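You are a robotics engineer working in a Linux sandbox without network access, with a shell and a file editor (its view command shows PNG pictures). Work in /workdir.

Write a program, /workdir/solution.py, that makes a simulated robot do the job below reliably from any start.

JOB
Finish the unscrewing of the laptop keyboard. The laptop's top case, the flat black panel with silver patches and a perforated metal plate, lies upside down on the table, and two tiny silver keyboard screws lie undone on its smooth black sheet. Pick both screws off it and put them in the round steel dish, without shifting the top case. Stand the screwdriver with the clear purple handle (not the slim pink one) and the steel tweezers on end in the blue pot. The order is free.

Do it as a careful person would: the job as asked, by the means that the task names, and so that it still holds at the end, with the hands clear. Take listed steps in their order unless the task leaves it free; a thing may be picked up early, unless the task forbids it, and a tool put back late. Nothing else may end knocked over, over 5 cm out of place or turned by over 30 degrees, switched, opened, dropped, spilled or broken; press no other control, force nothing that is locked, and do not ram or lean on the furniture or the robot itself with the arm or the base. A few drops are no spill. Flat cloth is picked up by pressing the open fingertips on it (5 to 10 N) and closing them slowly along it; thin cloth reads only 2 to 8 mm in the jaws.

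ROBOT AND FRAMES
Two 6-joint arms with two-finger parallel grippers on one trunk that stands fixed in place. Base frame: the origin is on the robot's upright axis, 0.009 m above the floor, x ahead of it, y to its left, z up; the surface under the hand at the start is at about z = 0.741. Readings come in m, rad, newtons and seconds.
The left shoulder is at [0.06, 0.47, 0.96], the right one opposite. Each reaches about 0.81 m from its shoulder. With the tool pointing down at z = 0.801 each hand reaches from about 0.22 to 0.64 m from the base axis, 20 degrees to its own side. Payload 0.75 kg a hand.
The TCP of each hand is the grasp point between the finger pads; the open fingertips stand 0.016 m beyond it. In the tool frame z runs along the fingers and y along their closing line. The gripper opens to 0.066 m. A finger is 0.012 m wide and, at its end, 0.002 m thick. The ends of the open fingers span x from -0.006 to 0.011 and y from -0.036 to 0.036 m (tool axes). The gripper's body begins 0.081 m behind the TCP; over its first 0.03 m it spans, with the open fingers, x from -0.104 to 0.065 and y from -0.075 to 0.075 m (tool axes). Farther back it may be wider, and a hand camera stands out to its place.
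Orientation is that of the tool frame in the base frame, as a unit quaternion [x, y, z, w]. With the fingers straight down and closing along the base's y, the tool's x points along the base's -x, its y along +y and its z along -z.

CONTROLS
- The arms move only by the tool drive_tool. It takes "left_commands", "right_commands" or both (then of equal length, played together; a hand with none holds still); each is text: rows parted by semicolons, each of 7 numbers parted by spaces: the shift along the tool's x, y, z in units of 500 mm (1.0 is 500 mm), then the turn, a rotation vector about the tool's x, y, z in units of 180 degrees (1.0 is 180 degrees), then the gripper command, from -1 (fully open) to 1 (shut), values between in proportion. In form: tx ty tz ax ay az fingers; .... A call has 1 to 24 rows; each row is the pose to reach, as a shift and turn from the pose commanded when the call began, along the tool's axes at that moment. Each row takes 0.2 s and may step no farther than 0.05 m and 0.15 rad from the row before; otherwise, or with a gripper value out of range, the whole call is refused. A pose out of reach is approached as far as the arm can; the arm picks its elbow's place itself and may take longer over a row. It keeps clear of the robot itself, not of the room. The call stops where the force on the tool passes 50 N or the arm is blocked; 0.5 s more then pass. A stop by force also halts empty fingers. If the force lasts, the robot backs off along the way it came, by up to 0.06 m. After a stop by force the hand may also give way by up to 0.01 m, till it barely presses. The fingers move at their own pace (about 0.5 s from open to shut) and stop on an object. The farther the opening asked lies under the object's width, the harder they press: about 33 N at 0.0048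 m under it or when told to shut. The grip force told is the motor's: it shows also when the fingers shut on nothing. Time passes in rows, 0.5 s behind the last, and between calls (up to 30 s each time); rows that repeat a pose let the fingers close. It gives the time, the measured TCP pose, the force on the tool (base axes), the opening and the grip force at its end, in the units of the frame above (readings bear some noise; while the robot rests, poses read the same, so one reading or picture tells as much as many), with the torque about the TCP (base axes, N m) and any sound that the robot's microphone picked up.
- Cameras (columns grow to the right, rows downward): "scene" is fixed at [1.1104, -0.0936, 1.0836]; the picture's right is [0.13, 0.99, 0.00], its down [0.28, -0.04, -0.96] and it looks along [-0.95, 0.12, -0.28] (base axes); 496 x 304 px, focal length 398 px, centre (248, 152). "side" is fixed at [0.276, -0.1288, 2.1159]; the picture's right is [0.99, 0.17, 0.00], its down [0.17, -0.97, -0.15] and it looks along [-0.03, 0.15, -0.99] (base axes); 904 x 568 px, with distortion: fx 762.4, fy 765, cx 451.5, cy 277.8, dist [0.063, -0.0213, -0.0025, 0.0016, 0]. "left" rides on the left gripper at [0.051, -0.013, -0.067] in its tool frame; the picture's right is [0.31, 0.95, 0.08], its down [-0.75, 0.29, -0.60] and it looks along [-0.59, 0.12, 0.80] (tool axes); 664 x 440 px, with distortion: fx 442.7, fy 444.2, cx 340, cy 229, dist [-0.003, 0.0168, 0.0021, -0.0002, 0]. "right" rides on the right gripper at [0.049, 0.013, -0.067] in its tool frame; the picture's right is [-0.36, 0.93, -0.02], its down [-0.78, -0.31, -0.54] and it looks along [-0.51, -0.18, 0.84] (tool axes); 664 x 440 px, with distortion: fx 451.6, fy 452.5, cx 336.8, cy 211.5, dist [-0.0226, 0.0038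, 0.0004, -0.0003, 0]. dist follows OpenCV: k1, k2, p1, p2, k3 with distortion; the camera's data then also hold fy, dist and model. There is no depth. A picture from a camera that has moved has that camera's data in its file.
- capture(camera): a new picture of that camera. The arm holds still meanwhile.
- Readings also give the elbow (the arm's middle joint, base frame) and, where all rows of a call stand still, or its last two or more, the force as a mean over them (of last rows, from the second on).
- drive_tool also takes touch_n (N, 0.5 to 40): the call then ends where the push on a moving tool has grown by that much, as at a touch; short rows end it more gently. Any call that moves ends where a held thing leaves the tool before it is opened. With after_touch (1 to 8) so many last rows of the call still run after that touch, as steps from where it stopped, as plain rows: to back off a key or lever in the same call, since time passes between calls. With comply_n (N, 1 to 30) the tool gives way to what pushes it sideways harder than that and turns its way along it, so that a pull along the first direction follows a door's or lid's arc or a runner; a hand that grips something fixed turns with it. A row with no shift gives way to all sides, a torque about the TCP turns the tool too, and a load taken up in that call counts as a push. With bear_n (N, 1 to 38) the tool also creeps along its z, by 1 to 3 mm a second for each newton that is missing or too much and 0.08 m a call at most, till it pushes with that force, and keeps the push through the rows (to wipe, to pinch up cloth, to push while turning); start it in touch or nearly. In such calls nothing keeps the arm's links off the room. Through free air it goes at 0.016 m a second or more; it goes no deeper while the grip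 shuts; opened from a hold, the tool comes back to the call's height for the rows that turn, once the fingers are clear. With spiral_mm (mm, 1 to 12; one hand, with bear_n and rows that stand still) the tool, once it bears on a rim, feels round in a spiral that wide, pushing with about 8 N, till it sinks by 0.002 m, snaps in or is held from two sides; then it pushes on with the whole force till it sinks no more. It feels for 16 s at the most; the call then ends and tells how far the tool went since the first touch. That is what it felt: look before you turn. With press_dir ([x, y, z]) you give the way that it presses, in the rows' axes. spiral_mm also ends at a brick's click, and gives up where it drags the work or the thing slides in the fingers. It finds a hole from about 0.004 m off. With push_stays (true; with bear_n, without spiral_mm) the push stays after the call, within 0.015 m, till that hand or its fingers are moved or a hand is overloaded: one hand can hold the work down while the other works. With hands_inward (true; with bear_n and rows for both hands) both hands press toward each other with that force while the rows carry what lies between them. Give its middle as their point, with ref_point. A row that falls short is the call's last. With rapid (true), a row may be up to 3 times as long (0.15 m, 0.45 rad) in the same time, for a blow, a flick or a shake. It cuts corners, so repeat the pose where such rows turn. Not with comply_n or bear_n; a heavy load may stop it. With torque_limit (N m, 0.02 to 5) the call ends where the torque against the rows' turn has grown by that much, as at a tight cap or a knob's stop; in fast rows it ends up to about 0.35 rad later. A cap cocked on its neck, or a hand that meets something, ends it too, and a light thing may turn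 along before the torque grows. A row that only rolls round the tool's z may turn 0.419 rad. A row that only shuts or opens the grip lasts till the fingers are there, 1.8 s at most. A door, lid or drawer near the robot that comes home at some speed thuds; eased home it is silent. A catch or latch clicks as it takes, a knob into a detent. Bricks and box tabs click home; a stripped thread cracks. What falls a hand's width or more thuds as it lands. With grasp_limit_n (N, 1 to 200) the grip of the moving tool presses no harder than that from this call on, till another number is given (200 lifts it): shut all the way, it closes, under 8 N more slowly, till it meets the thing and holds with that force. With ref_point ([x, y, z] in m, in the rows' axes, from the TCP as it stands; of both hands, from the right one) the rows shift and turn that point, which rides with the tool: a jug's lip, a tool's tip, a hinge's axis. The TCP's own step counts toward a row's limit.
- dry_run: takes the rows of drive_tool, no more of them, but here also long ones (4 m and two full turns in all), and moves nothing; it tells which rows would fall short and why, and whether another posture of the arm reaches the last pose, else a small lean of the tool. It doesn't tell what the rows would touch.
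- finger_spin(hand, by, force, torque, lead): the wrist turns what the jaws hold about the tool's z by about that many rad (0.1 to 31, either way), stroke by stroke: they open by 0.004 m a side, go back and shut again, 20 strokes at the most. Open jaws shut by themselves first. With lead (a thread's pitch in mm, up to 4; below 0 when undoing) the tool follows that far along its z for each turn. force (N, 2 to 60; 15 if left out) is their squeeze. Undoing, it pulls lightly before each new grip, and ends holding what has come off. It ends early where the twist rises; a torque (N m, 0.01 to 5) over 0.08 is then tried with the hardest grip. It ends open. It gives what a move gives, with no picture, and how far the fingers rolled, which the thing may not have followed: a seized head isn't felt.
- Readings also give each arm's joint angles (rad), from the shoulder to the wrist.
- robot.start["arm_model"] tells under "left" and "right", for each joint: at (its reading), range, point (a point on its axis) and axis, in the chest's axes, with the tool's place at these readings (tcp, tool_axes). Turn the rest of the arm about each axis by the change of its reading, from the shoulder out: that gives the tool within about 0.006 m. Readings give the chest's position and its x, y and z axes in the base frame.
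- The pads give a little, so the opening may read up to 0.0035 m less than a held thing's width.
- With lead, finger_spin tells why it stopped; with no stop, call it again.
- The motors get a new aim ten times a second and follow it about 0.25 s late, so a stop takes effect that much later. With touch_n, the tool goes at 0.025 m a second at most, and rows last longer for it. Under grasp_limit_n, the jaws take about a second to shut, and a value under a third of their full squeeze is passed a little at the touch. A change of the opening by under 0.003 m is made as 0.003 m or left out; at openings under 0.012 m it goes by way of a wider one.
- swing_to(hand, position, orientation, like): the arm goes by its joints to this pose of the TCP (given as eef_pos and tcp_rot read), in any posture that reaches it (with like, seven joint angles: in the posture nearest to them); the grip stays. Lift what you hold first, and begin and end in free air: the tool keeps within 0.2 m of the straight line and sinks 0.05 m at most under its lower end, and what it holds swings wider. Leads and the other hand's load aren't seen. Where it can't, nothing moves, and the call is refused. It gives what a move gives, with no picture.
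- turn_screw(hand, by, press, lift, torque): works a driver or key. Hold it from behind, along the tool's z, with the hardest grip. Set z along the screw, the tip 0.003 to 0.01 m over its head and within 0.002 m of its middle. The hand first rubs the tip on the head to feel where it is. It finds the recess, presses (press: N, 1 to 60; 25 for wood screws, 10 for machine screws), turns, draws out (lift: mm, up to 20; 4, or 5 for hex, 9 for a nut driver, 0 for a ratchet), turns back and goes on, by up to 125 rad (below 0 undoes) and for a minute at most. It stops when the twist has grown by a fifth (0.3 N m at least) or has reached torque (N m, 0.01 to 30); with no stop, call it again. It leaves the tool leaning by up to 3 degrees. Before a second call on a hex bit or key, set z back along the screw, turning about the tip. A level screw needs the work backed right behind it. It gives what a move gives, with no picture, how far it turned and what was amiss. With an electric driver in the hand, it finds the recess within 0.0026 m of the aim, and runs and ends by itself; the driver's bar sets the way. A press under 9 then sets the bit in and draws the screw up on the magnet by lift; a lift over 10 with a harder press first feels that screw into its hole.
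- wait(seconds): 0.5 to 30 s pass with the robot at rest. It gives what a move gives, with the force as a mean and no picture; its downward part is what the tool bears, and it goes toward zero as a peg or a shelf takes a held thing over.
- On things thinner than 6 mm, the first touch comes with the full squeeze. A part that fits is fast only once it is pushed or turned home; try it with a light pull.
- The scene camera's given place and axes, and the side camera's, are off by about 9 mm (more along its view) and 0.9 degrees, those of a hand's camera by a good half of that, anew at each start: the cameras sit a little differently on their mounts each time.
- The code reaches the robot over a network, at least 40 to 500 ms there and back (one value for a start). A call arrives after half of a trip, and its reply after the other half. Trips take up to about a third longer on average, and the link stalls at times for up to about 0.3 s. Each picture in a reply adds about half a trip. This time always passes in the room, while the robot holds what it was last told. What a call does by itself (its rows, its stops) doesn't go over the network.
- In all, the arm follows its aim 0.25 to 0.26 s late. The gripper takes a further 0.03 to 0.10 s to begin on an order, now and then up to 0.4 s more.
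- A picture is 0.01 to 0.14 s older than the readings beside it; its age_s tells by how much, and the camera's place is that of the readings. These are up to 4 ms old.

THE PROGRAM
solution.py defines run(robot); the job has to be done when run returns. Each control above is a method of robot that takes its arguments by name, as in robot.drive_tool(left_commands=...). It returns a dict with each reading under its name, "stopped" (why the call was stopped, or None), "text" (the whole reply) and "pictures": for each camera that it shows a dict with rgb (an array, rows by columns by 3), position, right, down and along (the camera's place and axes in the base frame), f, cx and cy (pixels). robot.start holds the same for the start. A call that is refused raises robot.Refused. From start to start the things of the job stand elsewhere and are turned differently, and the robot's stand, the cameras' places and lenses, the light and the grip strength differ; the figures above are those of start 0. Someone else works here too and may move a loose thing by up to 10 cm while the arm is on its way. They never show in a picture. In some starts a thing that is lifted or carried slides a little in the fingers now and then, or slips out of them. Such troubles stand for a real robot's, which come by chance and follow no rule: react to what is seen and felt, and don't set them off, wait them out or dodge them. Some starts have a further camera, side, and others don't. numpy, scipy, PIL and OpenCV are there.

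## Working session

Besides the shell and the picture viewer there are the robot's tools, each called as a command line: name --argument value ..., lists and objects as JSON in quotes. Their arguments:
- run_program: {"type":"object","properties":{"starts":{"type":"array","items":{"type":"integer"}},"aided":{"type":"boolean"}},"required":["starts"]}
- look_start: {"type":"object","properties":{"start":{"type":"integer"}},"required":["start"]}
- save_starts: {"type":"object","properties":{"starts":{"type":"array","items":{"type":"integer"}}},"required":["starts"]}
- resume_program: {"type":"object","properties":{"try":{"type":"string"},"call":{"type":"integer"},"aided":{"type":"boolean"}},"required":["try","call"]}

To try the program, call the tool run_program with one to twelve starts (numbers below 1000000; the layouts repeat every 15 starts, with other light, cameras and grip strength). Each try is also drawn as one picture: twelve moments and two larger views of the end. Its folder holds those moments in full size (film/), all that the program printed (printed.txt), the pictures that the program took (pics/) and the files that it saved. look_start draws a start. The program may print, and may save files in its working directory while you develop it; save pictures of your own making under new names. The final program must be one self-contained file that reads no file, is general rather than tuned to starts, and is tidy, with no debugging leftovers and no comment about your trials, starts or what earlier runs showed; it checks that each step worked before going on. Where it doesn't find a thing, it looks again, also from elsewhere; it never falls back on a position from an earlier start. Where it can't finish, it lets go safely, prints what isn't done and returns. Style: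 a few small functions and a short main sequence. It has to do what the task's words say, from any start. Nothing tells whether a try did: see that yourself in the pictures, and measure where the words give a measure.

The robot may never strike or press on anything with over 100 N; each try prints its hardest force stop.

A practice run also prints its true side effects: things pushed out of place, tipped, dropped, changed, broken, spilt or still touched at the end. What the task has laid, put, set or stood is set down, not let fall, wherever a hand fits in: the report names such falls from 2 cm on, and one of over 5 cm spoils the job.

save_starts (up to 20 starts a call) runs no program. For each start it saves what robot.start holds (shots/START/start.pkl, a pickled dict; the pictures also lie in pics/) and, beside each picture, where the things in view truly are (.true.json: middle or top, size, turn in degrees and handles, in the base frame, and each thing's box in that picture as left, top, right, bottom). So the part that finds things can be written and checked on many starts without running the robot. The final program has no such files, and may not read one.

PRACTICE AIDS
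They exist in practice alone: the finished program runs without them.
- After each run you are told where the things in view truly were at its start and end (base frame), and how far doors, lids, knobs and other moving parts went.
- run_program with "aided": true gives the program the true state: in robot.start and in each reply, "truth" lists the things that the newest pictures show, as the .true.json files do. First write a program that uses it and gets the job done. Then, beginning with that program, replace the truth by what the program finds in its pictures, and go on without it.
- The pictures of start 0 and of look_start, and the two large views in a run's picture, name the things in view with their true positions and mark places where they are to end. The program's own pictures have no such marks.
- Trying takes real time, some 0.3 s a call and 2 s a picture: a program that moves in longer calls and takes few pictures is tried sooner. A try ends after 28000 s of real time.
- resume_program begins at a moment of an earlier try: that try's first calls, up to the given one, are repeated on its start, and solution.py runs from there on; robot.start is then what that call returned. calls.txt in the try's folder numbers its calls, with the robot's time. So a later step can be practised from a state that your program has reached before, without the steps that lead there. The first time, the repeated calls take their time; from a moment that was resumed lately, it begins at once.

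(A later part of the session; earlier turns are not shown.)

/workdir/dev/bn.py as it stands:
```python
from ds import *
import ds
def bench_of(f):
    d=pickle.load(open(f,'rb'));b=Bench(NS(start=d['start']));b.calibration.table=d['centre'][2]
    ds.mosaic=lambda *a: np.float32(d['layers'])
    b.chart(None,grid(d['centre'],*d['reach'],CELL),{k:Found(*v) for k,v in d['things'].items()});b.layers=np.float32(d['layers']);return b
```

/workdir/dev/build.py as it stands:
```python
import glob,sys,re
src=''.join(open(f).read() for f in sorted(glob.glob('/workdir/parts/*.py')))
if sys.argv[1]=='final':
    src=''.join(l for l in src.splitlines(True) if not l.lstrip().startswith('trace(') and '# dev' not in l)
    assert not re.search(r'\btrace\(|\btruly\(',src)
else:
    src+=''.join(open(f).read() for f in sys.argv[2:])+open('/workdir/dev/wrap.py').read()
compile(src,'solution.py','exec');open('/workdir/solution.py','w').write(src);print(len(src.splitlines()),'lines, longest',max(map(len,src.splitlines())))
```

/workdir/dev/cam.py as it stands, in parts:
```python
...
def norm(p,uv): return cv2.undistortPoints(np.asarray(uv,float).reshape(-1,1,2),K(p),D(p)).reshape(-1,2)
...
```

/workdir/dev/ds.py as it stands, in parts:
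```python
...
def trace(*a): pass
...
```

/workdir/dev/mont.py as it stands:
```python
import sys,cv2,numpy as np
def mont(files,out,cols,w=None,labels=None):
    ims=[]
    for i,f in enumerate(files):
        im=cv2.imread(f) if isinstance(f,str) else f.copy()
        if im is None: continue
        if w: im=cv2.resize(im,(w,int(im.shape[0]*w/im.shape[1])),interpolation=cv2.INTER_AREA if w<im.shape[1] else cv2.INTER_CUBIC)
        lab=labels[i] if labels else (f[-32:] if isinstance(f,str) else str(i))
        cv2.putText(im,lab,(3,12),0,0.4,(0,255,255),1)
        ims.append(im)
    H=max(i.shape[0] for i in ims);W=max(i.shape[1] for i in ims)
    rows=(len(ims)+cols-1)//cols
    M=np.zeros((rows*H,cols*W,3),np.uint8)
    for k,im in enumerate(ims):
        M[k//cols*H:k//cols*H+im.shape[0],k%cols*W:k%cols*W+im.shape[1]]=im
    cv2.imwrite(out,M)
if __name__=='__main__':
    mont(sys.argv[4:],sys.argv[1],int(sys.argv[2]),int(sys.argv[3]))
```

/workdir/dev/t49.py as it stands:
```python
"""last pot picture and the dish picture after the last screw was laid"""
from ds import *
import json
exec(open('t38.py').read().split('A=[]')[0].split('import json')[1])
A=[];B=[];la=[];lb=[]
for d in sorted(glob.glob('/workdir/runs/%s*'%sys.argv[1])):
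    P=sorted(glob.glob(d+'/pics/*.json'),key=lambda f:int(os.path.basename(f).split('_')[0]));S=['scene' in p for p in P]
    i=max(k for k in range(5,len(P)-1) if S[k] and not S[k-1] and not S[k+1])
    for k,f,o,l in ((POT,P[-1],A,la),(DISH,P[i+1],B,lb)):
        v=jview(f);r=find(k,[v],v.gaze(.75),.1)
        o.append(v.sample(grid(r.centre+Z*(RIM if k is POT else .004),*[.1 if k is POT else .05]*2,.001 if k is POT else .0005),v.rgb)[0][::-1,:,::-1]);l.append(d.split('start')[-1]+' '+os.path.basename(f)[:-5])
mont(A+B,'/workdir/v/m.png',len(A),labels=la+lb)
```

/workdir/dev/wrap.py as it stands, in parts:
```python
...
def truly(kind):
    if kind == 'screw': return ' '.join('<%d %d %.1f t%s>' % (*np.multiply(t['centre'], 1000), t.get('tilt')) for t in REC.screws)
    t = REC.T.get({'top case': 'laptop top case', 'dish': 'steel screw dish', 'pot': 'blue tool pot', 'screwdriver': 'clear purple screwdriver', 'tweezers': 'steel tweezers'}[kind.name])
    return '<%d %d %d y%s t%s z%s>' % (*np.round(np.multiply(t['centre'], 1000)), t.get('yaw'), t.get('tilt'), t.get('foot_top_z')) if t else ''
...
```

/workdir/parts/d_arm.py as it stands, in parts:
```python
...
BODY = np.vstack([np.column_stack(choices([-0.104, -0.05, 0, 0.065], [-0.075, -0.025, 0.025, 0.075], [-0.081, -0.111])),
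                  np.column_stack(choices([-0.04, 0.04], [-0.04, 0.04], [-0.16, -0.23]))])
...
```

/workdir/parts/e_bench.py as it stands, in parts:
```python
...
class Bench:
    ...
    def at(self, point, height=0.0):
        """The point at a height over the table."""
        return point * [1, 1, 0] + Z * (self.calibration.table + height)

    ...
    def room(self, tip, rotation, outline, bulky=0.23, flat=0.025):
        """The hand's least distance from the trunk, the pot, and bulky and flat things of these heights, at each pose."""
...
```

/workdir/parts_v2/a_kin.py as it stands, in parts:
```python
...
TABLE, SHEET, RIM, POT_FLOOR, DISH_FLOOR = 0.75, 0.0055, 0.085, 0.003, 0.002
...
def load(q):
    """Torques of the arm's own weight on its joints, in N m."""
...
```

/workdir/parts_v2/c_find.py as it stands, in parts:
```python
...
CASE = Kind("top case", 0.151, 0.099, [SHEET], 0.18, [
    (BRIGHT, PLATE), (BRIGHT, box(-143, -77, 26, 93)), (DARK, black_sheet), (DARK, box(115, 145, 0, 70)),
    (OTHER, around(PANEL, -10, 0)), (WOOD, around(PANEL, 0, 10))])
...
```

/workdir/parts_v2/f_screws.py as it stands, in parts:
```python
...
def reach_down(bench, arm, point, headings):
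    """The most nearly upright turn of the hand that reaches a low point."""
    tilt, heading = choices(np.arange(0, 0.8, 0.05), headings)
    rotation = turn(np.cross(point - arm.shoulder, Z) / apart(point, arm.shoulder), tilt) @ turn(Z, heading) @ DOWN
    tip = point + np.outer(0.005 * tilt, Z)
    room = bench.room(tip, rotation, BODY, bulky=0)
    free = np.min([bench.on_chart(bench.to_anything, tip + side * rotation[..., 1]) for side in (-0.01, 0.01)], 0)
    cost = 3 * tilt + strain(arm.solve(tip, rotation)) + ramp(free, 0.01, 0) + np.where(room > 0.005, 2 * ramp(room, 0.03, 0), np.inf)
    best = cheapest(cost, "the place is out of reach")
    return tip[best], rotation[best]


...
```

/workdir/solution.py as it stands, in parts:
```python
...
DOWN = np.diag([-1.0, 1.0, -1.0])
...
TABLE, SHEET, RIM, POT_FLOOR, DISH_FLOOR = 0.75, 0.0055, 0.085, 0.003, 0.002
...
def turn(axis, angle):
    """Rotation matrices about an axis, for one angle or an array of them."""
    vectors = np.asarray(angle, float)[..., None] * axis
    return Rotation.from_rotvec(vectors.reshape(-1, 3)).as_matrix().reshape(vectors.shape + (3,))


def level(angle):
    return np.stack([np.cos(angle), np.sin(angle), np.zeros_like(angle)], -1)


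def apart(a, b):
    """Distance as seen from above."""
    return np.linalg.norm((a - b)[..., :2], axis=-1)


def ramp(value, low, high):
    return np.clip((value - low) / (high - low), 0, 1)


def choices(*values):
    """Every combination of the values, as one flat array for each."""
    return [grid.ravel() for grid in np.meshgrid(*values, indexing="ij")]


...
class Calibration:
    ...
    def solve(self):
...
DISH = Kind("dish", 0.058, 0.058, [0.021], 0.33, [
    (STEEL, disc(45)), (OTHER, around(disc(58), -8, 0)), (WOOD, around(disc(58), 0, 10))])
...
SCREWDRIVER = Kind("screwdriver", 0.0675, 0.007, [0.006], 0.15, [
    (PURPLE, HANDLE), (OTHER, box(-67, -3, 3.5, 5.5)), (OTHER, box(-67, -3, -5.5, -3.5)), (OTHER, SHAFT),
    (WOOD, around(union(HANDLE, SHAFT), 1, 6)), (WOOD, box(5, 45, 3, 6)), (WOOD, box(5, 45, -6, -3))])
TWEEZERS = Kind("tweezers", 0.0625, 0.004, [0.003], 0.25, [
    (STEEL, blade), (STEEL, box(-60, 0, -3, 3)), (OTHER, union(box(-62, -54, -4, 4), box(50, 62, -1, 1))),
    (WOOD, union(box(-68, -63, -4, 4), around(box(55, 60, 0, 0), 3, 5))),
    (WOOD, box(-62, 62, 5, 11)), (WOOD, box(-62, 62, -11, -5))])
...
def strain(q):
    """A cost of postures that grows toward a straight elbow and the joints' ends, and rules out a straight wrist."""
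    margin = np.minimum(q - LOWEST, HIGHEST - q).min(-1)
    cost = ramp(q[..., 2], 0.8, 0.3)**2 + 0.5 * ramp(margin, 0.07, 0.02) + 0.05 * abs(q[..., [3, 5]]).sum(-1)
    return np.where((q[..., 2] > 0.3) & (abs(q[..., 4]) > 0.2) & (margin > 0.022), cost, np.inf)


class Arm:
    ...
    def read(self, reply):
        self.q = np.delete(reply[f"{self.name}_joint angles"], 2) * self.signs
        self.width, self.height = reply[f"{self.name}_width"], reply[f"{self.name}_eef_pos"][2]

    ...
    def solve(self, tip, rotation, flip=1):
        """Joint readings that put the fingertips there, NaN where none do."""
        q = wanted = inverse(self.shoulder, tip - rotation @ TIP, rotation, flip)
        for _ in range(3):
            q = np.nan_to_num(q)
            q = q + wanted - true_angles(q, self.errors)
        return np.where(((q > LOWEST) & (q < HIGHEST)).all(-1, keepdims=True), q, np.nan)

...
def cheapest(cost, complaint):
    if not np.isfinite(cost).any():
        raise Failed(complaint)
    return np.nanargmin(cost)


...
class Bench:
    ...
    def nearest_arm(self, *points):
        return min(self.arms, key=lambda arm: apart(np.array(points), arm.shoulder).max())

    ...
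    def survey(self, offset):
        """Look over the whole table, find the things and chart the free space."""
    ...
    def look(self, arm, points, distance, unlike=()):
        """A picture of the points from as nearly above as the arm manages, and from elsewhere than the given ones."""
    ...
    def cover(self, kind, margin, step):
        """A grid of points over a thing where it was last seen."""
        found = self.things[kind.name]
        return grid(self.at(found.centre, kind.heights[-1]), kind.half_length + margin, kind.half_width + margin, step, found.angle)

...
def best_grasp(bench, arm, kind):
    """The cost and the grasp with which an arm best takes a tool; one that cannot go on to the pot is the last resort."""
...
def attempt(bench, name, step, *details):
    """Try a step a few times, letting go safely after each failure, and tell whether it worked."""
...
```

run_program --starts '[188,189,190,191,192,193,194,195]'

```text
start 188: the program ran to its end; ended at 591 s after 338 calls; force stops 0; side effects: none; picture: runs/036_start188/film.png
truly, at the start (base frame, m): steel screw dish middle [0.265, 0.019, 0.752], turned -94.0 degrees; clear purple screwdriver middle [0.426, 0.147, 0.746], turned -50.0 degrees; blue tool pot middle [0.442, 0.026, 0.783], turned 88.0 degrees; steel tweezers middle [0.475, -0.157, 0.741], turned -81.0 degrees; touchpad ribbon end middle [0.375, -0.178, 0.756], turned to -0.0 degrees (shut 0.0, open 80.0); touchpad ribbon fold middle [0.359, -0.193, 0.751], turned to -0.0 degrees (shut 0.0, open 80.0); keyboard ribbon end middle [0.384, -0.253, 0.762], turned to -0.0 degrees (shut 0.0, open 80.0); keyboard ribbon fold middle [0.369, -0.253, 0.757], turned to -1.6 degrees (shut 0.0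, open 80.0); right laptop speaker middle [0.585, 0.056, 0.747], turned -95.0 degrees; touchpad ribbon root middle [0.364, -0.221, 0.749], turned to -0.5 degrees (shut 0.0, open 80.0); keyboard ribbon root middle [0.358, -0.253, 0.752], turned to -1.8 degrees (shut 0.0, open 80.0); old laptop keyboard middle [0.287, -0.251, 0.744], turned -100.0 degrees; laptop top case middle [0.294, -0.251, 0.745], turned -100.0 degrees; silver foil tape middle [0.315, -0.277, 0.747], turned to -0.0 degrees (shut 0.0, open 150.0); tweezer leaf middle [0.475, -0.152, 0.746], turned to -0.0 degrees (shut 0.0, open 3.0); left laptop speaker middle [0.603, 0.175, 0.747], turned -95.0 degrees
truly, at the end (base frame, m): steel screw dish middle [0.265, 0.019, 0.752], turned -94.0 degrees; clear purple screwdriver middle [0.446, 0.017, 0.798], turned 151.0 degrees; blue tool pot middle [0.442, 0.026, 0.783], turned 88.0 degrees; steel tweezers middle [0.453, 0.025, 0.795], turned -127.0 degrees; keyboard ribbon end middle [0.384, -0.254, 0.761], turned to -0.3 degrees (shut 0.0, open 80.0); silver foil tape middle [0.315, -0.277, 0.747], turned to -0.0 degrees (shut 0.0, open 150.0); keyboard ribbon fold middle [0.369, -0.254, 0.757], turned to -2.4 degrees (shut 0.0, open 80.0); keyboard ribbon root middle [0.358, -0.253, 0.752], turned to -2.5 degrees (shut 0.0, open 80.0)
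truly, parts that move: touchpad ribbon end turns from 0 (shut) to 80 (open) degrees: -0 at the start, -0.1 to -0 on the way, -0.1 at the end; touchpad ribbon fold turns from 0 (shut) to 80 (open) degrees: -0 at the start, -0.5 to -0 on the way, -0.5 at the end; keyboard ribbon end turns from 0 (shut) to 80 (open) degrees: -0 at the start, -0.3 to -0 on the way, -0.3 at the end; keyboard ribbon fold turns from 0 (shut) to 80 (open) degrees: -1.6 at the start, -2.4 to -1.6 on the way, -2.4 at the end; touchpad ribbon root turns from 0 (shut) to 80 (open) degrees: -0.5 at the start, -1.1 to -0.5 on the way, -1.1 at the end; keyboard ribbon root turns from 0 (shut) to 80 (open) degrees: -1.8 at the start, -2.5 to -1.8 on the way, -2.5 at the end; silver foil tape turns from 0 (shut) to 150 (open) degrees: -0 at the start, -0 to -0 on the way, -0 at the end; tweezer leaf turns from 0 (shut) to 3 (open) degrees: -0 at the start, -0 to 1.6 on the way, -0 at the end
first screw into the dish: the place is out of reach
Done.

start 189: the program ran to its end; ended at 508 s after 348 calls; force stops 0; side effects: none; picture: runs/036_start189/film.png
truly, at the start (base frame, m): steel screw dish middle [0.36, 0.025, 0.766], turned 94.0 degrees; clear purple screwdriver middle [0.373, 0.166, 0.76], turned -145.0 degrees; blue tool pot middle [0.499, 0.167, 0.797], turned 120.0 degrees; steel tweezers middle [0.518, -0.176, 0.755], turned -81.0 degrees; old laptop keyboard middle [0.326, -0.208, 0.757], turned -99.0 degrees; touchpad ribbon fold middle [0.397, -0.149, 0.765], turned to -0.0 degrees (shut 0.0, open 80.0); touchpad ribbon end middle [0.413, -0.133, 0.769], turned to -0.0 degrees (shut 0.0, open 80.0); keyboard ribbon fold middle [0.408, -0.208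, 0.771], turned to -1.6 degrees (shut 0.0, open 80.0); laptop top case middle [0.333, -0.208, 0.759], turned -99.0 degrees; keyboard ribbon end middle [0.423, -0.208, 0.776], turned to -0.0 degrees (shut 0.0, open 80.0); keyboard ribbon root middle [0.397, -0.208, 0.766], turned to -1.8 degrees (shut 0.0, open 80.0); touchpad ribbon root middle [0.403, -0.176, 0.763], turned to -0.5 degrees (shut 0.0, open 80.0); silver foil tape middle [0.355, -0.234, 0.761], turned to -0.0 degrees (shut 0.0, open 150.0); tweezer leaf middle [0.517, -0.171, 0.759], turned to -0.0 degrees (shut 0.0, open 3.0); yellow-capped precision screwdriver middle [0.673, -0.119, 0.76], turned -1.0 degrees
truly, at the end (base frame, m): keyboard screw middle [0.361, 0.037, 0.76], turned 155.0 degrees; steel screw dish middle [0.356, 0.026, 0.766], turned 92.0 degrees; clear purple screwdriver middle [0.503, 0.161, 0.812], turned 141.0 degrees; blue tool pot middle [0.499, 0.167, 0.797], turned 120.0 degrees; steel tweezers middle [0.487, 0.148, 0.82], turned 53.0 degrees; silver foil tape middle [0.355, -0.234, 0.761], turned to -0.0 degrees (shut 0.0, open 150.0)
truly, parts that move: touchpad ribbon fold turns from 0 (shut) to 80 (open) degrees: -0 at the start, -0.4 to -0 on the way, -0.4 at the end; touchpad ribbon end turns from 0 (shut) to 80 (open) degrees: -0 at the start, -0.1 to -0 on the way, -0.1 at the end; keyboard ribbon fold turns from 0 (shut) to 80 (open) degrees: -1.6 at the start, -2.3 to -1.6 on the way, -2.3 at the end; keyboard ribbon end turns from 0 (shut) to 80 (open) degrees: -0 at the start, -0.2 to -0 on the way, -0.2 at the end; keyboard ribbon root turns from 0 (shut) to 80 (open) degrees: -1.8 at the start, -2.4 to -1.8 on the way, -2.4 at the end; touchpad ribbon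 root turns from 0 (shut) to 80 (open) degrees: -0.5 at the start, -1 to -0.5 on the way, -1 at the end; silver foil tape turns from 0 (shut) to 150 (open) degrees: -0 at the start, -0 to -0 on the way, -0 at the end; tweezer leaf turns from 0 (shut) to 3 (open) degrees: -0 at the start, -0 to 1.5 on the way, -0 at the end
Done.

start 190: the program ran to its end; ended at 434 s after 325 calls; force stops 0; side effects: none; picture: runs/036_start190/film.png
truly, at the start (base frame, m): steel screw dish middle [0.368, 0.671, 0.771], turned 59.0 degrees; clear purple screwdriver middle [0.182, 0.838, 0.765], turned -50.0 degrees; blue tool pot middle [0.417, 0.827, 0.802], turned -92.0 degrees; steel tweezers middle [0.643, 0.766, 0.76], turned 124.0 degrees; old laptop keyboard middle [0.563, 0.549, 0.763], turned -34.0 degrees; laptop top case middle [0.566, 0.556, 0.764], turned -34.0 degrees; touchpad ribbon fold middle [0.539, 0.638, 0.77], turned to -0.0 degrees (shut 0.0, open 80.0); silver foil tape middle [0.599, 0.565, 0.766], turned to -0.0 degrees (shut 0.0, open 150.0); touchpad ribbon end middle [0.531, 0.659, 0.775], turned to -0.0 degrees (shut 0.0, open 80.0); touchpad ribbon root middle [0.566, 0.632, 0.768], turned to -0.5 degrees (shut 0.0, open 80.0); keyboard ribbon root middle [0.593, 0.614, 0.771], turned to -1.8 degrees (shut 0.0, open 80.0); keyboard ribbon fold middle [0.597, 0.624, 0.776], turned to -1.6 degrees (shut 0.0, open 80.0); keyboard ribbon end middle [0.604, 0.637, 0.781], turned to -0.0 degrees (shut 0.0, open 80.0)
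truly, at the end (base frame, m): steel screw dish middle [0.37, 0.667, 0.771], turned 60.0 degrees; clear purple screwdriver middle [0.407, 0.826, 0.817], turned 49.0 degrees; blue tool pot middle [0.417, 0.827, 0.802], turned -92.0 degrees; steel tweezers middle [0.424, 0.835, 0.813], turned -142.0 degrees; old laptop keyboard middle [0.564, 0.549, 0.763], turned -33.0 degrees
truly, parts that move: touchpad ribbon fold turns from 0 (shut) to 80 (open) degrees: -0 at the start, -0.4 to -0 on the way, -0.4 at the end; silver foil tape turns from 0 (shut) to 150 (open) degrees: -0 at the start, -0 to -0 on the way, -0 at the end; touchpad ribbon end turns from 0 (shut) to 80 (open) degrees: -0 at the start, -0.1 to -0 on the way, -0.1 at the end; touchpad ribbon root turns from 0 (shut) to 80 (open) degrees: -0.5 at the start, -0.9 to -0.5 on the way, -0.9 at the end; keyboard ribbon root turns from 0 (shut) to 80 (open) degrees: -1.8 at the start, -2.3 to -1.8 on the way, -2.3 at the end; keyboard ribbon fold turns from 0 (shut) to 80 (open) degrees: -1.6 at the start, -2.2 to -1.6 on the way, -2.2 at the end; keyboard ribbon end turns from 0 (shut) to 80 (open) degrees: -0 at the start, -0.2 to -0 on the way, -0.2 at the end; laptop screen lid turns from 0 (shut) to 130 (open) degrees: 94.2 at the start, 94.2 to 94.2 on the way, 94.2 at the end
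Done.

start 191: the program ran to its end; ended at 431 s after 292 calls; force stops 0; side effects: none; picture: runs/036_start191/film.png
truly, at the start (base frame, m): steel screw dish middle [0.539, -0.503, 0.77], turned 44.0 degrees; clear purple screwdriver middle [0.723, -0.276, 0.764], turned 49.0 degrees; blue tool pot middle [0.801, -0.524, 0.802], turned -101.0 degrees; steel tweezers middle [0.657, -0.718, 0.76], turned 6.0 degrees
truly, at the end (base frame, m): steel screw dish middle [0.54, -0.503, 0.77], turned 44.0 degrees; clear purple screwdriver middle [0.81, -0.528, 0.817], turned -177.0 degrees; blue tool pot middle [0.802, -0.524, 0.802], turned -100.0 degrees; steel tweezers middle [0.796, -0.526, 0.812], turned -4.0 degrees; old laptop keyboard middle [0.422, -0.704, 0.762], turned -129.0 degrees
truly, parts that move: touchpad ribbon fold turns from 0 (shut) to 80 (open) degrees: -0 at the start, -0.4 to -0 on the way, -0.4 at the end; silver foil tape turns from 0 (shut) to 150 (open) degrees: -0 at the start, -0 to -0 on the way, -0 at the end; touchpad ribbon root turns from 0 (shut) to 80 (open) degrees: -0.5 at the start, -1 to -0.5 on the way, -1 at the end; keyboard ribbon root turns from 0 (shut) to 80 (open) degrees: -1.8 at the start, -2.4 to -1.8 on the way, -2.4 at the end; keyboard ribbon fold turns from 0 (shut) to 80 (open) degrees: -1.6 at the start, -2.3 to -1.6 on the way, -2.3 at the end; keyboard ribbon end turns from 0 (shut) to 80 (open) degrees: -0 at the start, -0.2 to -0 on the way, -0.2 at the end; touchpad ribbon end turns from 0 (shut) to 80 (open) degrees: -0 at the start, -0.1 to -0 on the way, -0.1 at the end; tweezer leaf turns from 0 (shut) to 3 (open) degrees: -0 at the start, -0 to 0.6 on the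 way, -0 at the end
Done.

start 192: the program ran to its end; ended at 442 s after 319 calls; force stops 0; side effects: none; picture: runs/036_start192/film.png
truly, at the start (base frame, m): steel screw dish middle [0.307, 0.041, 0.758], turned 41.0 degrees; clear purple screwdriver middle [0.49, 0.292, 0.751], turned 55.0 degrees; blue tool pot middle [0.453, 0.104, 0.789], turned -124.0 degrees; steel tweezers middle [0.544, -0.2, 0.747], turned -166.0 degrees; touchpad ribbon end middle [0.407, -0.143, 0.761], turned to -0.0 degrees (shut 0.0, open 80.0); touchpad ribbon fold middle [0.393, -0.16, 0.757], turned to -0.0 degrees (shut 0.0, open 80.0); touchpad ribbon root middle [0.4, -0.187, 0.754], turned to -0.5 degrees (shut 0.0, open 80.0); keyboard ribbon end middle [0.422, -0.218, 0.768], turned to -0.0 degrees (shut 0.0, open 80.0); keyboard ribbon fold middle [0.407, -0.219, 0.762], turned to -1.6 degrees (shut 0.0, open 80.0); keyboard ribbon root middle [0.396, -0.22, 0.758], turned to -1.8 degrees (shut 0.0, open 80.0); old laptop keyboard middle [0.325, -0.223, 0.749], turned -96.0 degrees; laptop top case middle [0.332, -0.223, 0.751], turned -96.0 degrees; silver foil tape middle [0.355, -0.247, 0.753], turned to -0.0 degrees (shut 0.0, open 150.0); tweezer leaf middle [0.549, -0.199, 0.751], turned to -0.0 degrees (shut 0.0, open 3.0); left laptop speaker middle [0.619, 0.137, 0.753], turned -41.0 degrees; memory module middle [0.659, 0.154, 0.754], turned -41.0 degrees
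truly, at the end (base frame, m): steel screw dish middle [0.309, 0.041, 0.758], turned 40.0 degrees; clear purple screwdriver middle [0.458, 0.09, 0.804], turned 146.0 degrees; blue tool pot middle [0.455, 0.1, 0.789], turned -124.0 degrees; steel tweezers middle [0.458, 0.105, 0.8], turned -120.0 degrees; silver foil tape middle [0.355, -0.247, 0.753], turned to -0.0 degrees (shut 0.0, open 150.0)
truly, parts that move: touchpad ribbon end turns from 0 (shut) to 80 (open) degrees: -0 at the start, -0 to -0 on the way, -0 at the end; touchpad ribbon fold turns from 0 (shut) to 80 (open) degrees: -0 at the start, -0.3 to -0 on the way, -0.3 at the end; touchpad ribbon root turns from 0 (shut) to 80 (open) degrees: -0.5 at the start, -0.8 to -0.5 on the way, -0.8 at the end; keyboard ribbon end turns from 0 (shut) to 80 (open) degrees: -0 at the start, -0.2 to -0 on the way, -0.2 at the end; keyboard ribbon fold turns from 0 (shut) to 80 (open) degrees: -1.6 at the start, -2.1 to -1.6 on the way, -2.1 at the end; keyboard ribbon root turns from 0 (shut) to 80 (open) degrees: -1.8 at the start, -2.3 to -1.8 on the way, -2.3 at the end; silver foil tape turns from 0 (shut) to 150 (open) degrees: -0 at the start, -0 to -0 on the way, -0 at the end; tweezer leaf turns from 0 (shut) to 3 (open) degrees: -0 at the start, -0 to 2.1 on the way, -0 at the end
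Done.

start 193: the program ran to its end; ended at 591 s after 378 calls; force stops 0; side effects: none; picture: runs/036_start193/film.png
truly, at the start (base frame, m): keyboard screw middle [0.361, -0.098, 0.758], turned -97.0 degrees; steel screw dish middle [0.445, 0.067, 0.762], turned -79.0 degrees; clear purple screwdriver middle [0.461, 0.203, 0.756], turned 129.0 degrees; blue tool pot middle [0.62, 0.166, 0.793], turned 119.0 degrees; steel tweezers middle [0.599, -0.158, 0.751], turned 100.0 degrees; old laptop keyboard middle [0.406, -0.196, 0.754], turned -97.0 degrees; laptop top case middle [0.413, -0.195, 0.755], turned -97.0 degrees; touchpad ribbon fold middle [0.475, -0.134, 0.761], turned to -0.0 degrees (shut 0.0, open 80.0); silver foil tape middle [0.436, -0.22, 0.757], turned to -0.0 degrees (shut 0.0, open 150.0); touchpad ribbon end middle [0.49, -0.117, 0.766], turned to -0.0 degrees (shut 0.0, open 80.0); touchpad ribbon root middle [0.482, -0.161, 0.759], turned to -0.5 degrees (shut 0.0, open 80.0); keyboard ribbon root middle [0.477, -0.193, 0.762], turned to -1.8 degrees (shut 0.0, open 80.0); keyboard ribbon fold middle [0.488, -0.193, 0.767], turned to -1.6 degrees (shut 0.0, open 80.0); keyboard ribbon end middle [0.503, -0.192, 0.772], turned to -0.0 degrees (shut 0.0, open 80.0); tweezer leaf middle [0.6, -0.163, 0.756], turned to -0.0 degrees (shut 0.0, open 3.0)
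truly, at the end (base frame, m): steel screw dish middle [0.444, 0.07, 0.762], turned -80.0 degrees; clear purple screwdriver middle [0.627, 0.157, 0.808], turned 156.0 degrees; blue tool pot middle [0.622, 0.165, 0.793], turned 120.0 degrees; steel tweezers middle [0.629, 0.169, 0.804], turned 157.0 degrees
truly, parts that move: touchpad ribbon fold turns from 0 (shut) to 80 (open) degrees: -0 at the start, -0.4 to -0 on the way, -0.4 at the end; silver foil tape turns from 0 (shut) to 150 (open) degrees: -0 at the start, -0 to -0 on the way, -0 at the end; touchpad ribbon end turns from 0 (shut) to 80 (open) degrees: -0 at the start, -0.1 to -0 on the way, -0.1 at the end; touchpad ribbon root turns from 0 (shut) to 80 (open) degrees: -0.5 at the start, -1 to -0.5 on the way, -1 at the end; keyboard ribbon root turns from 0 (shut) to 80 (open) degrees: -1.8 at the start, -2.4 to -1.8 on the way, -2.4 at the end; keyboard ribbon fold turns from 0 (shut) to 80 (open) degrees: -1.6 at the start, -2.3 to -1.6 on the way, -2.3 at the end; keyboard ribbon end turns from 0 (shut) to 80 (open) degrees: -0 at the start, -0.2 to -0 on the way, -0.2 at the end; tweezer leaf turns from 0 (shut) to 3 (open) degrees: -0 at the start, -0 to 2.6 on the way, -0 at the end
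Done.

start 194: the program ran to its end; ended at 470 s after 341 calls; force stops 0; side effects: none; picture: runs/036_start194/film.png
truly, at the start (base frame, m): steel screw dish middle [0.259, 0.068, 0.764], turned -82.0 degrees; clear purple screwdriver middle [0.306, 0.185, 0.758], turned -161.0 degrees; blue tool pot middle [0.446, 0.144, 0.795], turned 174.0 degrees; steel tweezers middle [0.5, -0.055, 0.753], turned -79.0 degrees; keyboard ribbon end middle [0.4, -0.175, 0.774], turned to -0.0 degrees (shut 0.0, open 80.0); touchpad ribbon end middle [0.374, -0.103, 0.767], turned to -0.0 degrees (shut 0.0, open 80.0); touchpad ribbon fold middle [0.362, -0.122, 0.763], turned to -0.0 degrees (shut 0.0, open 80.0); keyboard ribbon fold middle [0.386, -0.178, 0.769], turned to -1.6 degrees (shut 0.0, open 80.0); keyboard ribbon root middle [0.375, -0.18, 0.764], turned to -1.8 degrees (shut 0.0, open 80.0); touchpad ribbon root middle [0.374, -0.148, 0.761], turned to -0.5 degrees (shut 0.0, open 80.0); laptop top case middle [0.312, -0.193, 0.757], turned -87.0 degrees; silver foil tape middle [0.339, -0.214, 0.759], turned to -0.0 degrees (shut 0.0, open 150.0); old laptop keyboard middle [0.305, -0.194, 0.755], turned -87.0 degrees; left laptop speaker middle [0.536, 0.249, 0.759], turned -71.0 degrees; tweezer leaf middle [0.499, -0.05, 0.757], turned to -0.0 degrees (shut 0.0, open 3.0); memory module middle [0.579, 0.242, 0.76], turned -71.0 degrees
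truly, at the end (base frame, m): steel screw dish middle [0.259, 0.068, 0.764], turned -82.0 degrees; clear purple screwdriver middle [0.446, 0.155, 0.811], turned -133.0 degrees; blue tool pot middle [0.446, 0.144, 0.795], turned 174.0 degrees; steel tweezers middle [0.454, 0.144, 0.806], turned 132.0 degrees
truly, parts that move: keyboard ribbon end turns from 0 (shut) to 80 (open) degrees: -0 at the start, -0.2 to -0 on the way, -0.2 at the end; touchpad ribbon end turns from 0 (shut) to 80 (open) degrees: -0 at the start, -0 to -0 on the way, -0 at the end; touchpad ribbon fold turns from 0 (shut) to 80 (open) degrees: -0 at the start, -0.3 to -0 on the way, -0.3 at the end; keyboard ribbon fold turns from 0 (shut) to 80 (open) degrees: -1.6 at the start, -2.1 to -1.6 on the way, -2.1 at the end; keyboard ribbon root turns from 0 (shut) to 80 (open) degrees: -1.8 at the start, -2.2 to -1.8 on the way, -2.2 at the end; touchpad ribbon root turns from 0 (shut) to 80 (open) degrees: -0.5 at the start, -0.8 to -0.5 on the way, -0.8 at the end; silver foil tape turns from 0 (shut) to 150 (open) degrees: -0 at the start, -0 to -0 on the way, -0 at the end; tweezer leaf turns from 0 (shut) to 3 (open) degrees: -0 at the start, -0 to 0.3 on the way, -0 at the end
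tweezers into the pot: the tool has been moved
Done.

start 195: the program ran to its end; ended at 461 s after 336 calls; force stops 0; side effects: none; picture: runs/036_start195/film.png
truly, at the start (base frame, m): steel screw dish middle [0.303, 0.1, 0.752], turned -54.0 degrees; clear purple screwdriver middle [0.244, 0.242, 0.746], turned -50.0 degrees; blue tool pot middle [0.48, 0.105, 0.784], turned -110.0 degrees; steel tweezers middle [0.521, -0.175, 0.742], turned -3.0 degrees; touchpad ribbon end middle [0.4, -0.107, 0.756], turned to -0.0 degrees (shut 0.0, open 80.0); touchpad ribbon fold middle [0.389, -0.127, 0.751], turned to -0.0 degrees (shut 0.0, open 80.0); keyboard ribbon end middle [0.43, -0.177, 0.762], turned to -0.0 degrees (shut 0.0, open 80.0); keyboard ribbon fold middle [0.416, -0.181, 0.757], turned to -1.6 degrees (shut 0.0, open 80.0); touchpad ribbon root middle [0.402, -0.152, 0.749], turned to -0.5 degrees (shut 0.0, open 80.0); keyboard ribbon root middle [0.405, -0.184, 0.752], turned to -1.8 degrees (shut 0.0, open 80.0); old laptop keyboard middle [0.337, -0.203, 0.744], turned -83.0 degrees; laptop top case middle [0.343, -0.201, 0.745], turned -83.0 degrees; silver foil tape middle [0.371, -0.22, 0.747], turned to -0.0 degrees (shut 0.0, open 150.0); right laptop speaker middle [0.579, 0.163, 0.748], turned -91.0 degrees; tweezer leaf middle [0.516, -0.174, 0.746], turned to -0.0 degrees (shut 0.0, open 3.0); left laptop speaker middle [0.588, 0.283, 0.748], turned -91.0 degrees
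truly, at the end (base frame, m): steel screw dish middle [0.297, 0.101, 0.752], turned -54.0 degrees; keyboard screw middle [0.299, 0.087, 0.747], turned 144.0 degrees; clear purple screwdriver middle [0.477, 0.096, 0.799], turned 109.0 degrees; blue tool pot middle [0.48, 0.105, 0.784], turned -110.0 degrees; steel tweezers middle [0.487, 0.104, 0.795], turned -152.0 degrees
truly, parts that move: touchpad ribbon end turns from 0 (shut) to 80 (open) degrees: -0 at the start, -0 to -0 on the way, -0 at the end; touchpad ribbon fold turns from 0 (shut) to 80 (open) degrees: -0 at the start, -0.3 to -0 on the way, -0.3 at the end; keyboard ribbon end turns from 0 (shut) to 80 (open) degrees: -0 at the start, -0.2 to -0 on the way, -0.2 at the end; keyboard ribbon fold turns from 0 (shut) to 80 (open) degrees: -1.6 at the start, -2.1 to -1.6 on the way, -2.1 at the end; touchpad ribbon root turns from 0 (shut) to 80 (open) degrees: -0.5 at the start, -0.8 to -0.5 on the way, -0.8 at the end; keyboard ribbon root turns from 0 (shut) to 80 (open) degrees: -1.8 at the start, -2.2 to -1.8 on the way, -2.2 at the end; silver foil tape turns from 0 (shut) to 150 (open) degrees: -0 at the start, -0 to -0 on the way, -0 at the end; tweezer leaf turns from 0 (shut) to 3 (open) degrees: -0 at the start, -0 to 0.4 on the way, -0 at the end
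Done.
```

```bash
cd /workdir/dev; python3 t49.py 036; ls ../runs/036_start188/pics | grep png | tr '\n' ' ' | tail -c 520; echo; awk 'NR>=92&&NR<=140{printf "%s:%s ",$1,substr($4,1,5)}' ../runs/036_start188/calls.txt; echo; python3 - <<'EOF'
import json,glob
for s in (11,26):
    for f in glob.glob('/workdir/shots/%d/**/*.true.json'%s,recursive=True):
        d=json.load(open(f));d=d if isinstance(d,list) else d.get('things',d)
        for t in d:
            if isinstance(t,dict) and t.get('name') in('old laptop keyboard','laptop top case'): print(s,f.split('/')[-1],t['name'],t.get('centre'),t.get('yaw'))
EOF
```

```text
t.png 091_right.png 095_right.png 099_right.png 102_right.png 106_right.png 110_right.png 113_right.png 117_right.png 120_right.png 124_right.png 127_right.png 131_right.png 134_right.png 146_right.png 178_scene.png 196_right.png 200_right.png 203_right.png 206_right.png 210_right.png 220_right.png 250_scene.png 270_right.png 274_right.png 277_right.png 286_right.png 309_scene.png 311_scene.png 313_scene.png 320_right.png 326_left.png 329_left.png 339_left.png 366_scene.png 368_scene.png 370_scene.png 378_left.png 
92:captu 93:swing 94:wait 95:captu 96:swing 97:wait 98:captu 99:swing 100:wait 101:captu 102:swing 103:wait 104:captu 105:swing 106:wait 107:captu 108:swing 109:wait 110:captu 111:drive 112:swing 113:swing 114:swing 115:wait 116:drive 117:drive 118:drive 119:drive 120:captu 121:drive 122:drive 123:drive 124:drive 125:drive 126:drive 127:drive 128:drive 129:drive 130:drive 131:drive 132:drive 133:drive 134:drive 135:drive 136:drive 137:drive 138:drive 139:drive 140:drive 
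26 000_side.true.json old laptop keyboard [0.423, -0.702, 0.762] -130.0
26 000_scene.true.json old laptop keyboard [0.423, -0.702, 0.762] -130.0
26 000_right.true.json old laptop keyboard [0.423, -0.702, 0.762] -130.0
26 000_left.true.json old laptop keyboard [0.423, -0.702, 0.762] -130.0
```

View /workdir/v/m.png

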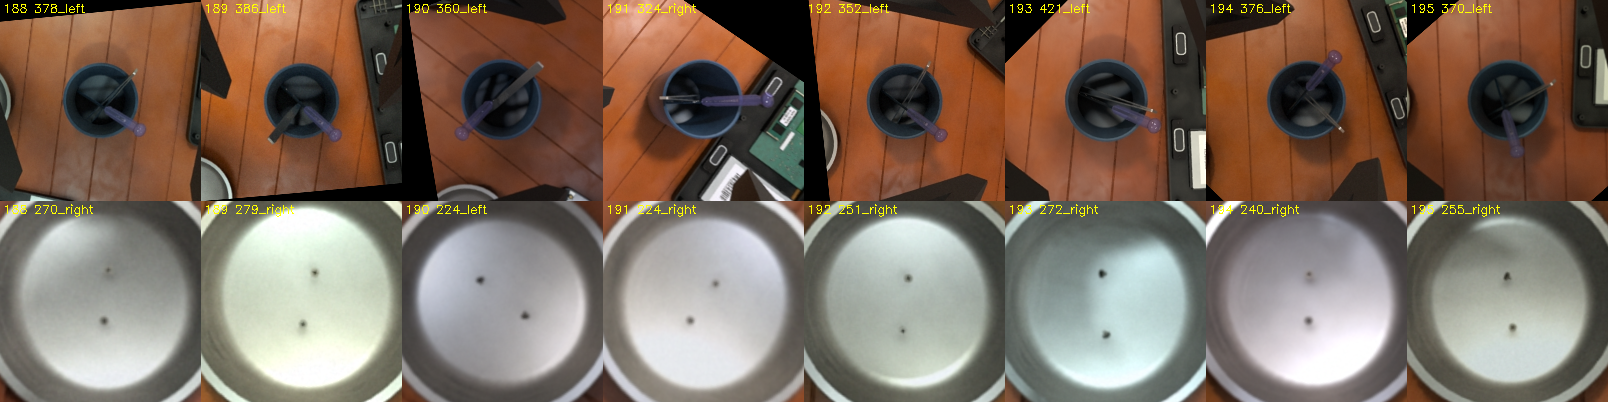

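```bash
cd /workdir/dev; cat > t50.py <<'EOF'
from bn import *
b=bench_of('ch/023_start113.pkl');arm=b.arms[1];c=b.things[CASE.name]
print('case',c.centre,np.degrees(c.angle))
for ang in (-120,-110,-100,-90,-80,-70,-60):
  for y in (-.3,-.21,-.1,0):
    out=[]
    for x in np.arange(.2,.275,.01):
        try:
            tip,R=reach_down(b,arm,b.at(np.array([x,y,0]),SHEET),np.radians(ang+np.array([90,270])));out.append('%2.0f/%2.0f'%(np.degrees(np.arccos(min(1,-R[2,2]))),1000*b.room(tip,R,BODY,bulky=0)))
        except Failed: out.append(' FAIL')
    print(ang,'%5.2f'%y,*out)
EOF
python3 t50.py; cat > t51.py <<'EOF'
from ds import *
for f in sorted(glob.glob('/workdir/runs/0[12][1479]_*/log.pkl')):
    try: L=pickle.load(open(f,'rb'))
    except Exception: continue
    T=[(i,t) for i,(n,kw,r) in enumerate(L) for t in r.get('truth',[]) if t['name']=='laptop top case']
    if len(T)>5: print(f.split('/')[-2],'%.1fmm/%.0fdeg'%(1000*np.linalg.norm(np.subtract(T[-1][1]['centre'],T[0][1]['centre'])),T[-1][1]['yaw']-T[0][1]['yaw']),end='; ')
EOF
python3 t51.py
```

```text
case [ 0.3  -0.25  0.74] 259.5
-120 -0.30  FAIL  FAIL  FAIL  FAIL  FAIL  FAIL  FAIL  FAIL
-120 -0.21  FAIL  FAIL  FAIL  FAIL  FAIL  FAIL  FAIL  FAIL
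-120 -0.10  FAIL  FAIL  FAIL  FAIL  FAIL  FAIL  FAIL  FAIL
-120  0.00  FAIL  FAIL  FAIL  FAIL  FAIL  FAIL  FAIL  FAIL
-110 -0.30  FAIL  FAIL  FAIL  FAIL  FAIL  FAIL  FAIL  0/ 5
-110 -0.21  FAIL  FAIL  FAIL  FAIL  FAIL  FAIL  FAIL  0/ 5
-110 -0.10  FAIL  FAIL  FAIL  FAIL  FAIL  FAIL  FAIL  0/ 5
-110  0.00  FAIL  FAIL  FAIL  FAIL  FAIL  FAIL  FAIL  0/ 5
-100 -0.30  FAIL  FAIL  FAIL  FAIL  FAIL  FAIL  FAIL  0/15
-100 -0.21  FAIL  FAIL  FAIL  FAIL  FAIL  FAIL  FAIL  0/15
-100 -0.10  FAIL  FAIL  FAIL  FAIL  FAIL  FAIL  FAIL  0/15
-100  0.00  FAIL  FAIL  FAIL  FAIL  FAIL  FAIL  FAIL  0/15
-90 -0.30  FAIL  FAIL  FAIL  FAIL  FAIL  0/ 7  0/17  0/27
-90 -0.21  FAIL  FAIL  FAIL  FAIL  FAIL  0/ 7  0/17  0/27
-90 -0.10  FAIL  FAIL  FAIL  FAIL  FAIL  0/ 7  0/17  0/27
-90  0.00  FAIL  FAIL  FAIL  FAIL  FAIL  0/ 7  0/17  0/27
-80 -0.30  FAIL  FAIL  FAIL  FAIL  FAIL  FAIL  FAIL  0/15
-80 -0.21  FAIL  FAIL  FAIL  FAIL  FAIL  FAIL  FAIL  0/15
-80 -0.10  FAIL  FAIL  FAIL  FAIL  FAIL  FAIL  6/ 6  0/15
-80  0.00  FAIL  FAIL  FAIL  FAIL  FAIL  FAIL  3/ 5  0/15
-70 -0.30  FAIL  FAIL  FAIL  FAIL  FAIL  FAIL  FAIL  0/ 5
-70 -0.21  FAIL  FAIL  FAIL  FAIL  FAIL  FAIL  FAIL  0/ 5
-70 -0.10  FAIL  FAIL  FAIL  FAIL  FAIL  FAIL  FAIL  0/ 5
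-70  0.00  FAIL  FAIL  FAIL  FAIL  FAIL  FAIL  9/ 5  0/ 5
-60 -0.30  FAIL  FAIL  FAIL  FAIL  FAIL  FAIL  FAIL  FAIL
-60 -0.21  FAIL  FAIL  FAIL  FAIL  FAIL  FAIL  FAIL  FAIL
-60 -0.10  FAIL  FAIL  FAIL  FAIL  FAIL  FAIL  FAIL  FAIL
-60  0.00  FAIL  FAIL  FAIL  FAIL  FAIL  FAIL  FAIL  FAIL
011_start6 0.0mm/0deg; 014_start68 0.0mm/0deg; 014_start69 0.0mm/0deg; 014_start70 0.0mm/0deg; 014_start71 0.0mm/0deg; 014_start72 1.4mm/0deg; 014_start73 0.0mm/0deg; 014_start74 0.0mm/0deg; 014_start75 0.0mm/0deg; 014_start77 0.0mm/0deg; 014_start78 0.0mm/0deg; 014_start79 0.0mm/0deg; 017_start28 0.0mm/0deg; 017_start55 0.0mm/0deg; 017_start64 1.0mm/0deg; 017_start70 0.0mm/0deg; 017_start71 1.0mm/0deg; 017_start73 1.0mm/0deg; 019_start70 0.0mm/0deg; 021_start70 0.0mm/1deg; 021_start80 0.0mm/0deg; 021_start81 2.2mm/0deg; 021_start82 1.4mm/0deg; 021_start83 0.0mm/0deg; 021_start84 0.0mm/0deg; 021_start86 1.0mm/0deg; 021_start87 0.0mm/0deg; 024_start60 0.0mm/0deg; 024_start68 1.0mm/0deg; 024_start69 0.0mm/0deg; 029_start124 0.0mm/0deg; 029_start127 0.0mm/0deg; 029_start132 0.0mm/0deg; 029_start133 0.0mm/0deg; 029_start134 1.0mm/0deg; 029_start138 0.0mm/0deg; 029_start146 1.4mm/1deg; 029_start76 0.0mm/0deg; 
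```

```bash
cd /workdir && cp -r parts parts_v3 && python3 - <<'EOF'
def sub(f,a,b):
    s=open(f).read();assert s.count(a)==1,(f,a,s.count(a));open(f,'w').write(s.replace(a,b))
f='parts/f_screws.py'
sub(f,'''    """The most nearly upright turn of the hand that reaches a low point."""
    tilt, heading = choices(np.arange(0, 0.8, 0.05), headings)
    rotation = turn(np.cross(point - arm.shoulder, Z) / apart(point, arm.shoulder), tilt) @ turn(Z, heading) @ DOWN
    tip = point + np.outer(0.005 * tilt, Z)
''','''    """The most nearly upright turn of the hand that reaches a low point; it leans away from the trunk only if it must."""
    tilt, lean, heading = choices(np.arange(0, 0.8, 0.05), [0, 0.1, 0.2, 0.3], headings)
    sideways = np.cross(point - arm.shoulder, Z) / apart(point, arm.shoulder)
    rotation = turn(Y, lean) @ turn(sideways, tilt) @ turn(Z, heading) @ DOWN
    tip = point + np.outer(0.005 * (tilt + lean), Z)
''')
sub(f,'''    cost = 3 * tilt + strain(arm.solve(tip, rotation)) + ramp(free, 0.01, 0) + np.where(room > 0.005, 2 * ramp(room, 0.03, 0), np.inf)
    best = cheapest(cost, "the place is out of reach")
''','''    cost = 3 * tilt + 10 * lean + strain(arm.solve(tip, rotation)) + ramp(free, 0.01, 0) + 2 * ramp(room, 0.03, 0)
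    best = cheapest(np.where(room > 0.005, cost, np.inf), "the place is out of reach")
    trace('reach', tilt[best], lean[best], room[best] * 1000)
''')
EOF
cd dev; python3 t50.py | awk 'NR==1||NR%4==3'; cat > t52.py <<'EOF'
from bn import *
import ds
rng=np.random.default_rng(int(sys.argv[1]));out=[];ds.trace=lambda *a: out.append(a)
for f in sorted(glob.glob('ch/02[23]*.pkl'))[:15][int(sys.argv[1])::2]:
    b=bench_of(f);t0,T0=b.calibration.table,dict(b.things);res=[];leans=[]
    for k,dz in enumerate((-.005,-.005,0,.005,.005)):
        b.calibration.table=t0+dz;d=np.r_[rng.uniform(-.012,.012,2),0]
        b.things={n:v._replace(centre=v.centre+d) for n,v in T0.items()};c=b.things[CASE.name]
        arm=b.nearest_arm(c.centre,b.things[DISH.name].centre);bad=0
        P=[(b.at(c.centre+turn(Z,c.angle)@[u,v,0],SHEET),c.angle+np.radians([90,270])) for u in(-.1,-.02) for v in(-.05,-.075)]
        P+=[(b.at(b.things[DISH.name].centre+s*level(c.angle),DISH_FLOOR),np.radians(np.arange(0,360,15))) for s in(-.012,.012)]
        for p,h in P:
            try: reach_down(b,arm,p,h);leans.append(out[-1][1:3])
            except Failed: bad+=1
        res.append('%s%.1f/%.1f'%('BAD%d:'%bad if bad else '',*[min(best_grasp(b,a,K)[0] for a in b.arms) for K in(TWEEZERS,SCREWDRIVER)]))
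    print(int(f[-7:-4])%15,'max tilt,lean',np.max(leans,0),*res,flush=True)
EOF
(timeout 540 python3 t52.py 0 & timeout 540 python3 t52.py 1; wait)
```

```text
case [ 0.3  -0.25  0.74] 259.5
-120 -0.21  6/ 7  6/ 7  6/ 9  6/10  6/12  6/13  6/13  6/14
-110 -0.21  6/ 6  6/ 8  6/ 9  6/ 9  6/10  6/12  6/12  0/ 5
-100 -0.21  6/ 9  6/ 9  6/ 9  6/ 9  6/10  6/13  6/15  0/15
-90 -0.21  6/10  6/10  6/10  6/10  6/14  0/ 7  0/17  0/27
-80 -0.21  6/ 9  6/ 9  6/ 9  6/ 9  6/10  6/13  6/15  0/15
-70 -0.21  6/ 6  6/ 7  6/ 9  6/ 9  6/10  6/12  6/12  0/ 5
-60 -0.21  6/ 7  6/ 7  6/ 8  6/10  6/10  6/13  6/13  6/13
10 max tilt,lean [0. 0.] 100.7/0.6 100.6/0.6 100.7/0.6 100.7/0.6 100.7/0.6
11 max tilt,lean [0. 0.] 0.8/1.0 0.8/0.8 0.8/0.8 0.8/1.0 0.8/1.0
12 max tilt,lean [0. 0.] 1.0/0.9 1.1/0.9 0.9/0.9 1.2/0.9 0.8/0.9
13 max tilt,lean [0.1 0. ] 0.8/0.8 0.8/0.8 0.8/0.8 0.8/0.8 0.8/0.8
14 max tilt,lean [0.05 0.  ] 1.0/0.9 1.0/0.9 1.0/0.9 1.0/0.9 1.0/0.9
0 max tilt,lean [0.25 0.  ] 0.8/1.8 0.7/2.2 0.8/1.5 0.7/2.1 0.7/2.6
1 max tilt,lean [0.15 0.  ] 0.8/0.7 0.7/0.7 0.8/0.7 0.7/0.9 0.8/0.7
2 max tilt,lean [0.1 0. ] 0.7/0.9 0.7/0.9 0.8/0.9 0.7/0.9 0.7/0.9
3 max tilt,lean [0. 0.] 0.6/0.7 0.6/0.7 0.6/0.7 0.6/0.7 0.6/0.7
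4 max tilt,lean [0. 0.] 0.8/0.6 0.8/0.6 0.8/0.6 0.8/0.6 0.8/0.6
5 max tilt,lean [0.35 0.  ] 0.7/1.2 0.7/1.2 0.8/1.1 0.8/0.9 0.8/0.9
6 max tilt,lean [0. 0.] 0.7/0.8 0.7/0.7 0.7/0.7 0.7/0.9 0.7/0.9
7 max tilt,lean [0.4 0.1] 0.8/1.3 0.8/1.3 0.8/1.3 0.8/1.1 0.8/1.1
8 max tilt,lean [0.  0.2] 0.8/0.7 0.8/0.7 0.8/0.7 0.8/0.7 0.8/0.7
9 max tilt,lean [0.05 0.  ] 1.2/1.3 1.2/1.3 1.0/1.3 1.2/1.3 1.2/1.3
```

```bash
cd /workdir && cat > dev/x8.py <<'EOF'

def run(robot):
    global LEAN
    bench = Bench(robot); bench.survey(0)
    for count, LEAN in ((1, 0.1), (2, 0.2)):
        print('RESULT', attempt(bench, 'screw', move_screw, count))
    bench.look(bench.nearest_arm(bench.things[CASE.name].centre), bench.cover(CASE, 0.02, 0.03), 0.38); print('RESULT case', truly(CASE))
EOF
python3 dev/build.py dev dev/x8.py && sed -i 's/\[0, 0.1, 0.2, 0.3\], headings/[LEAN], headings/' solution.py && grep -c LEAN solution.py
```

```text
1169 lines, longest 232
3
```

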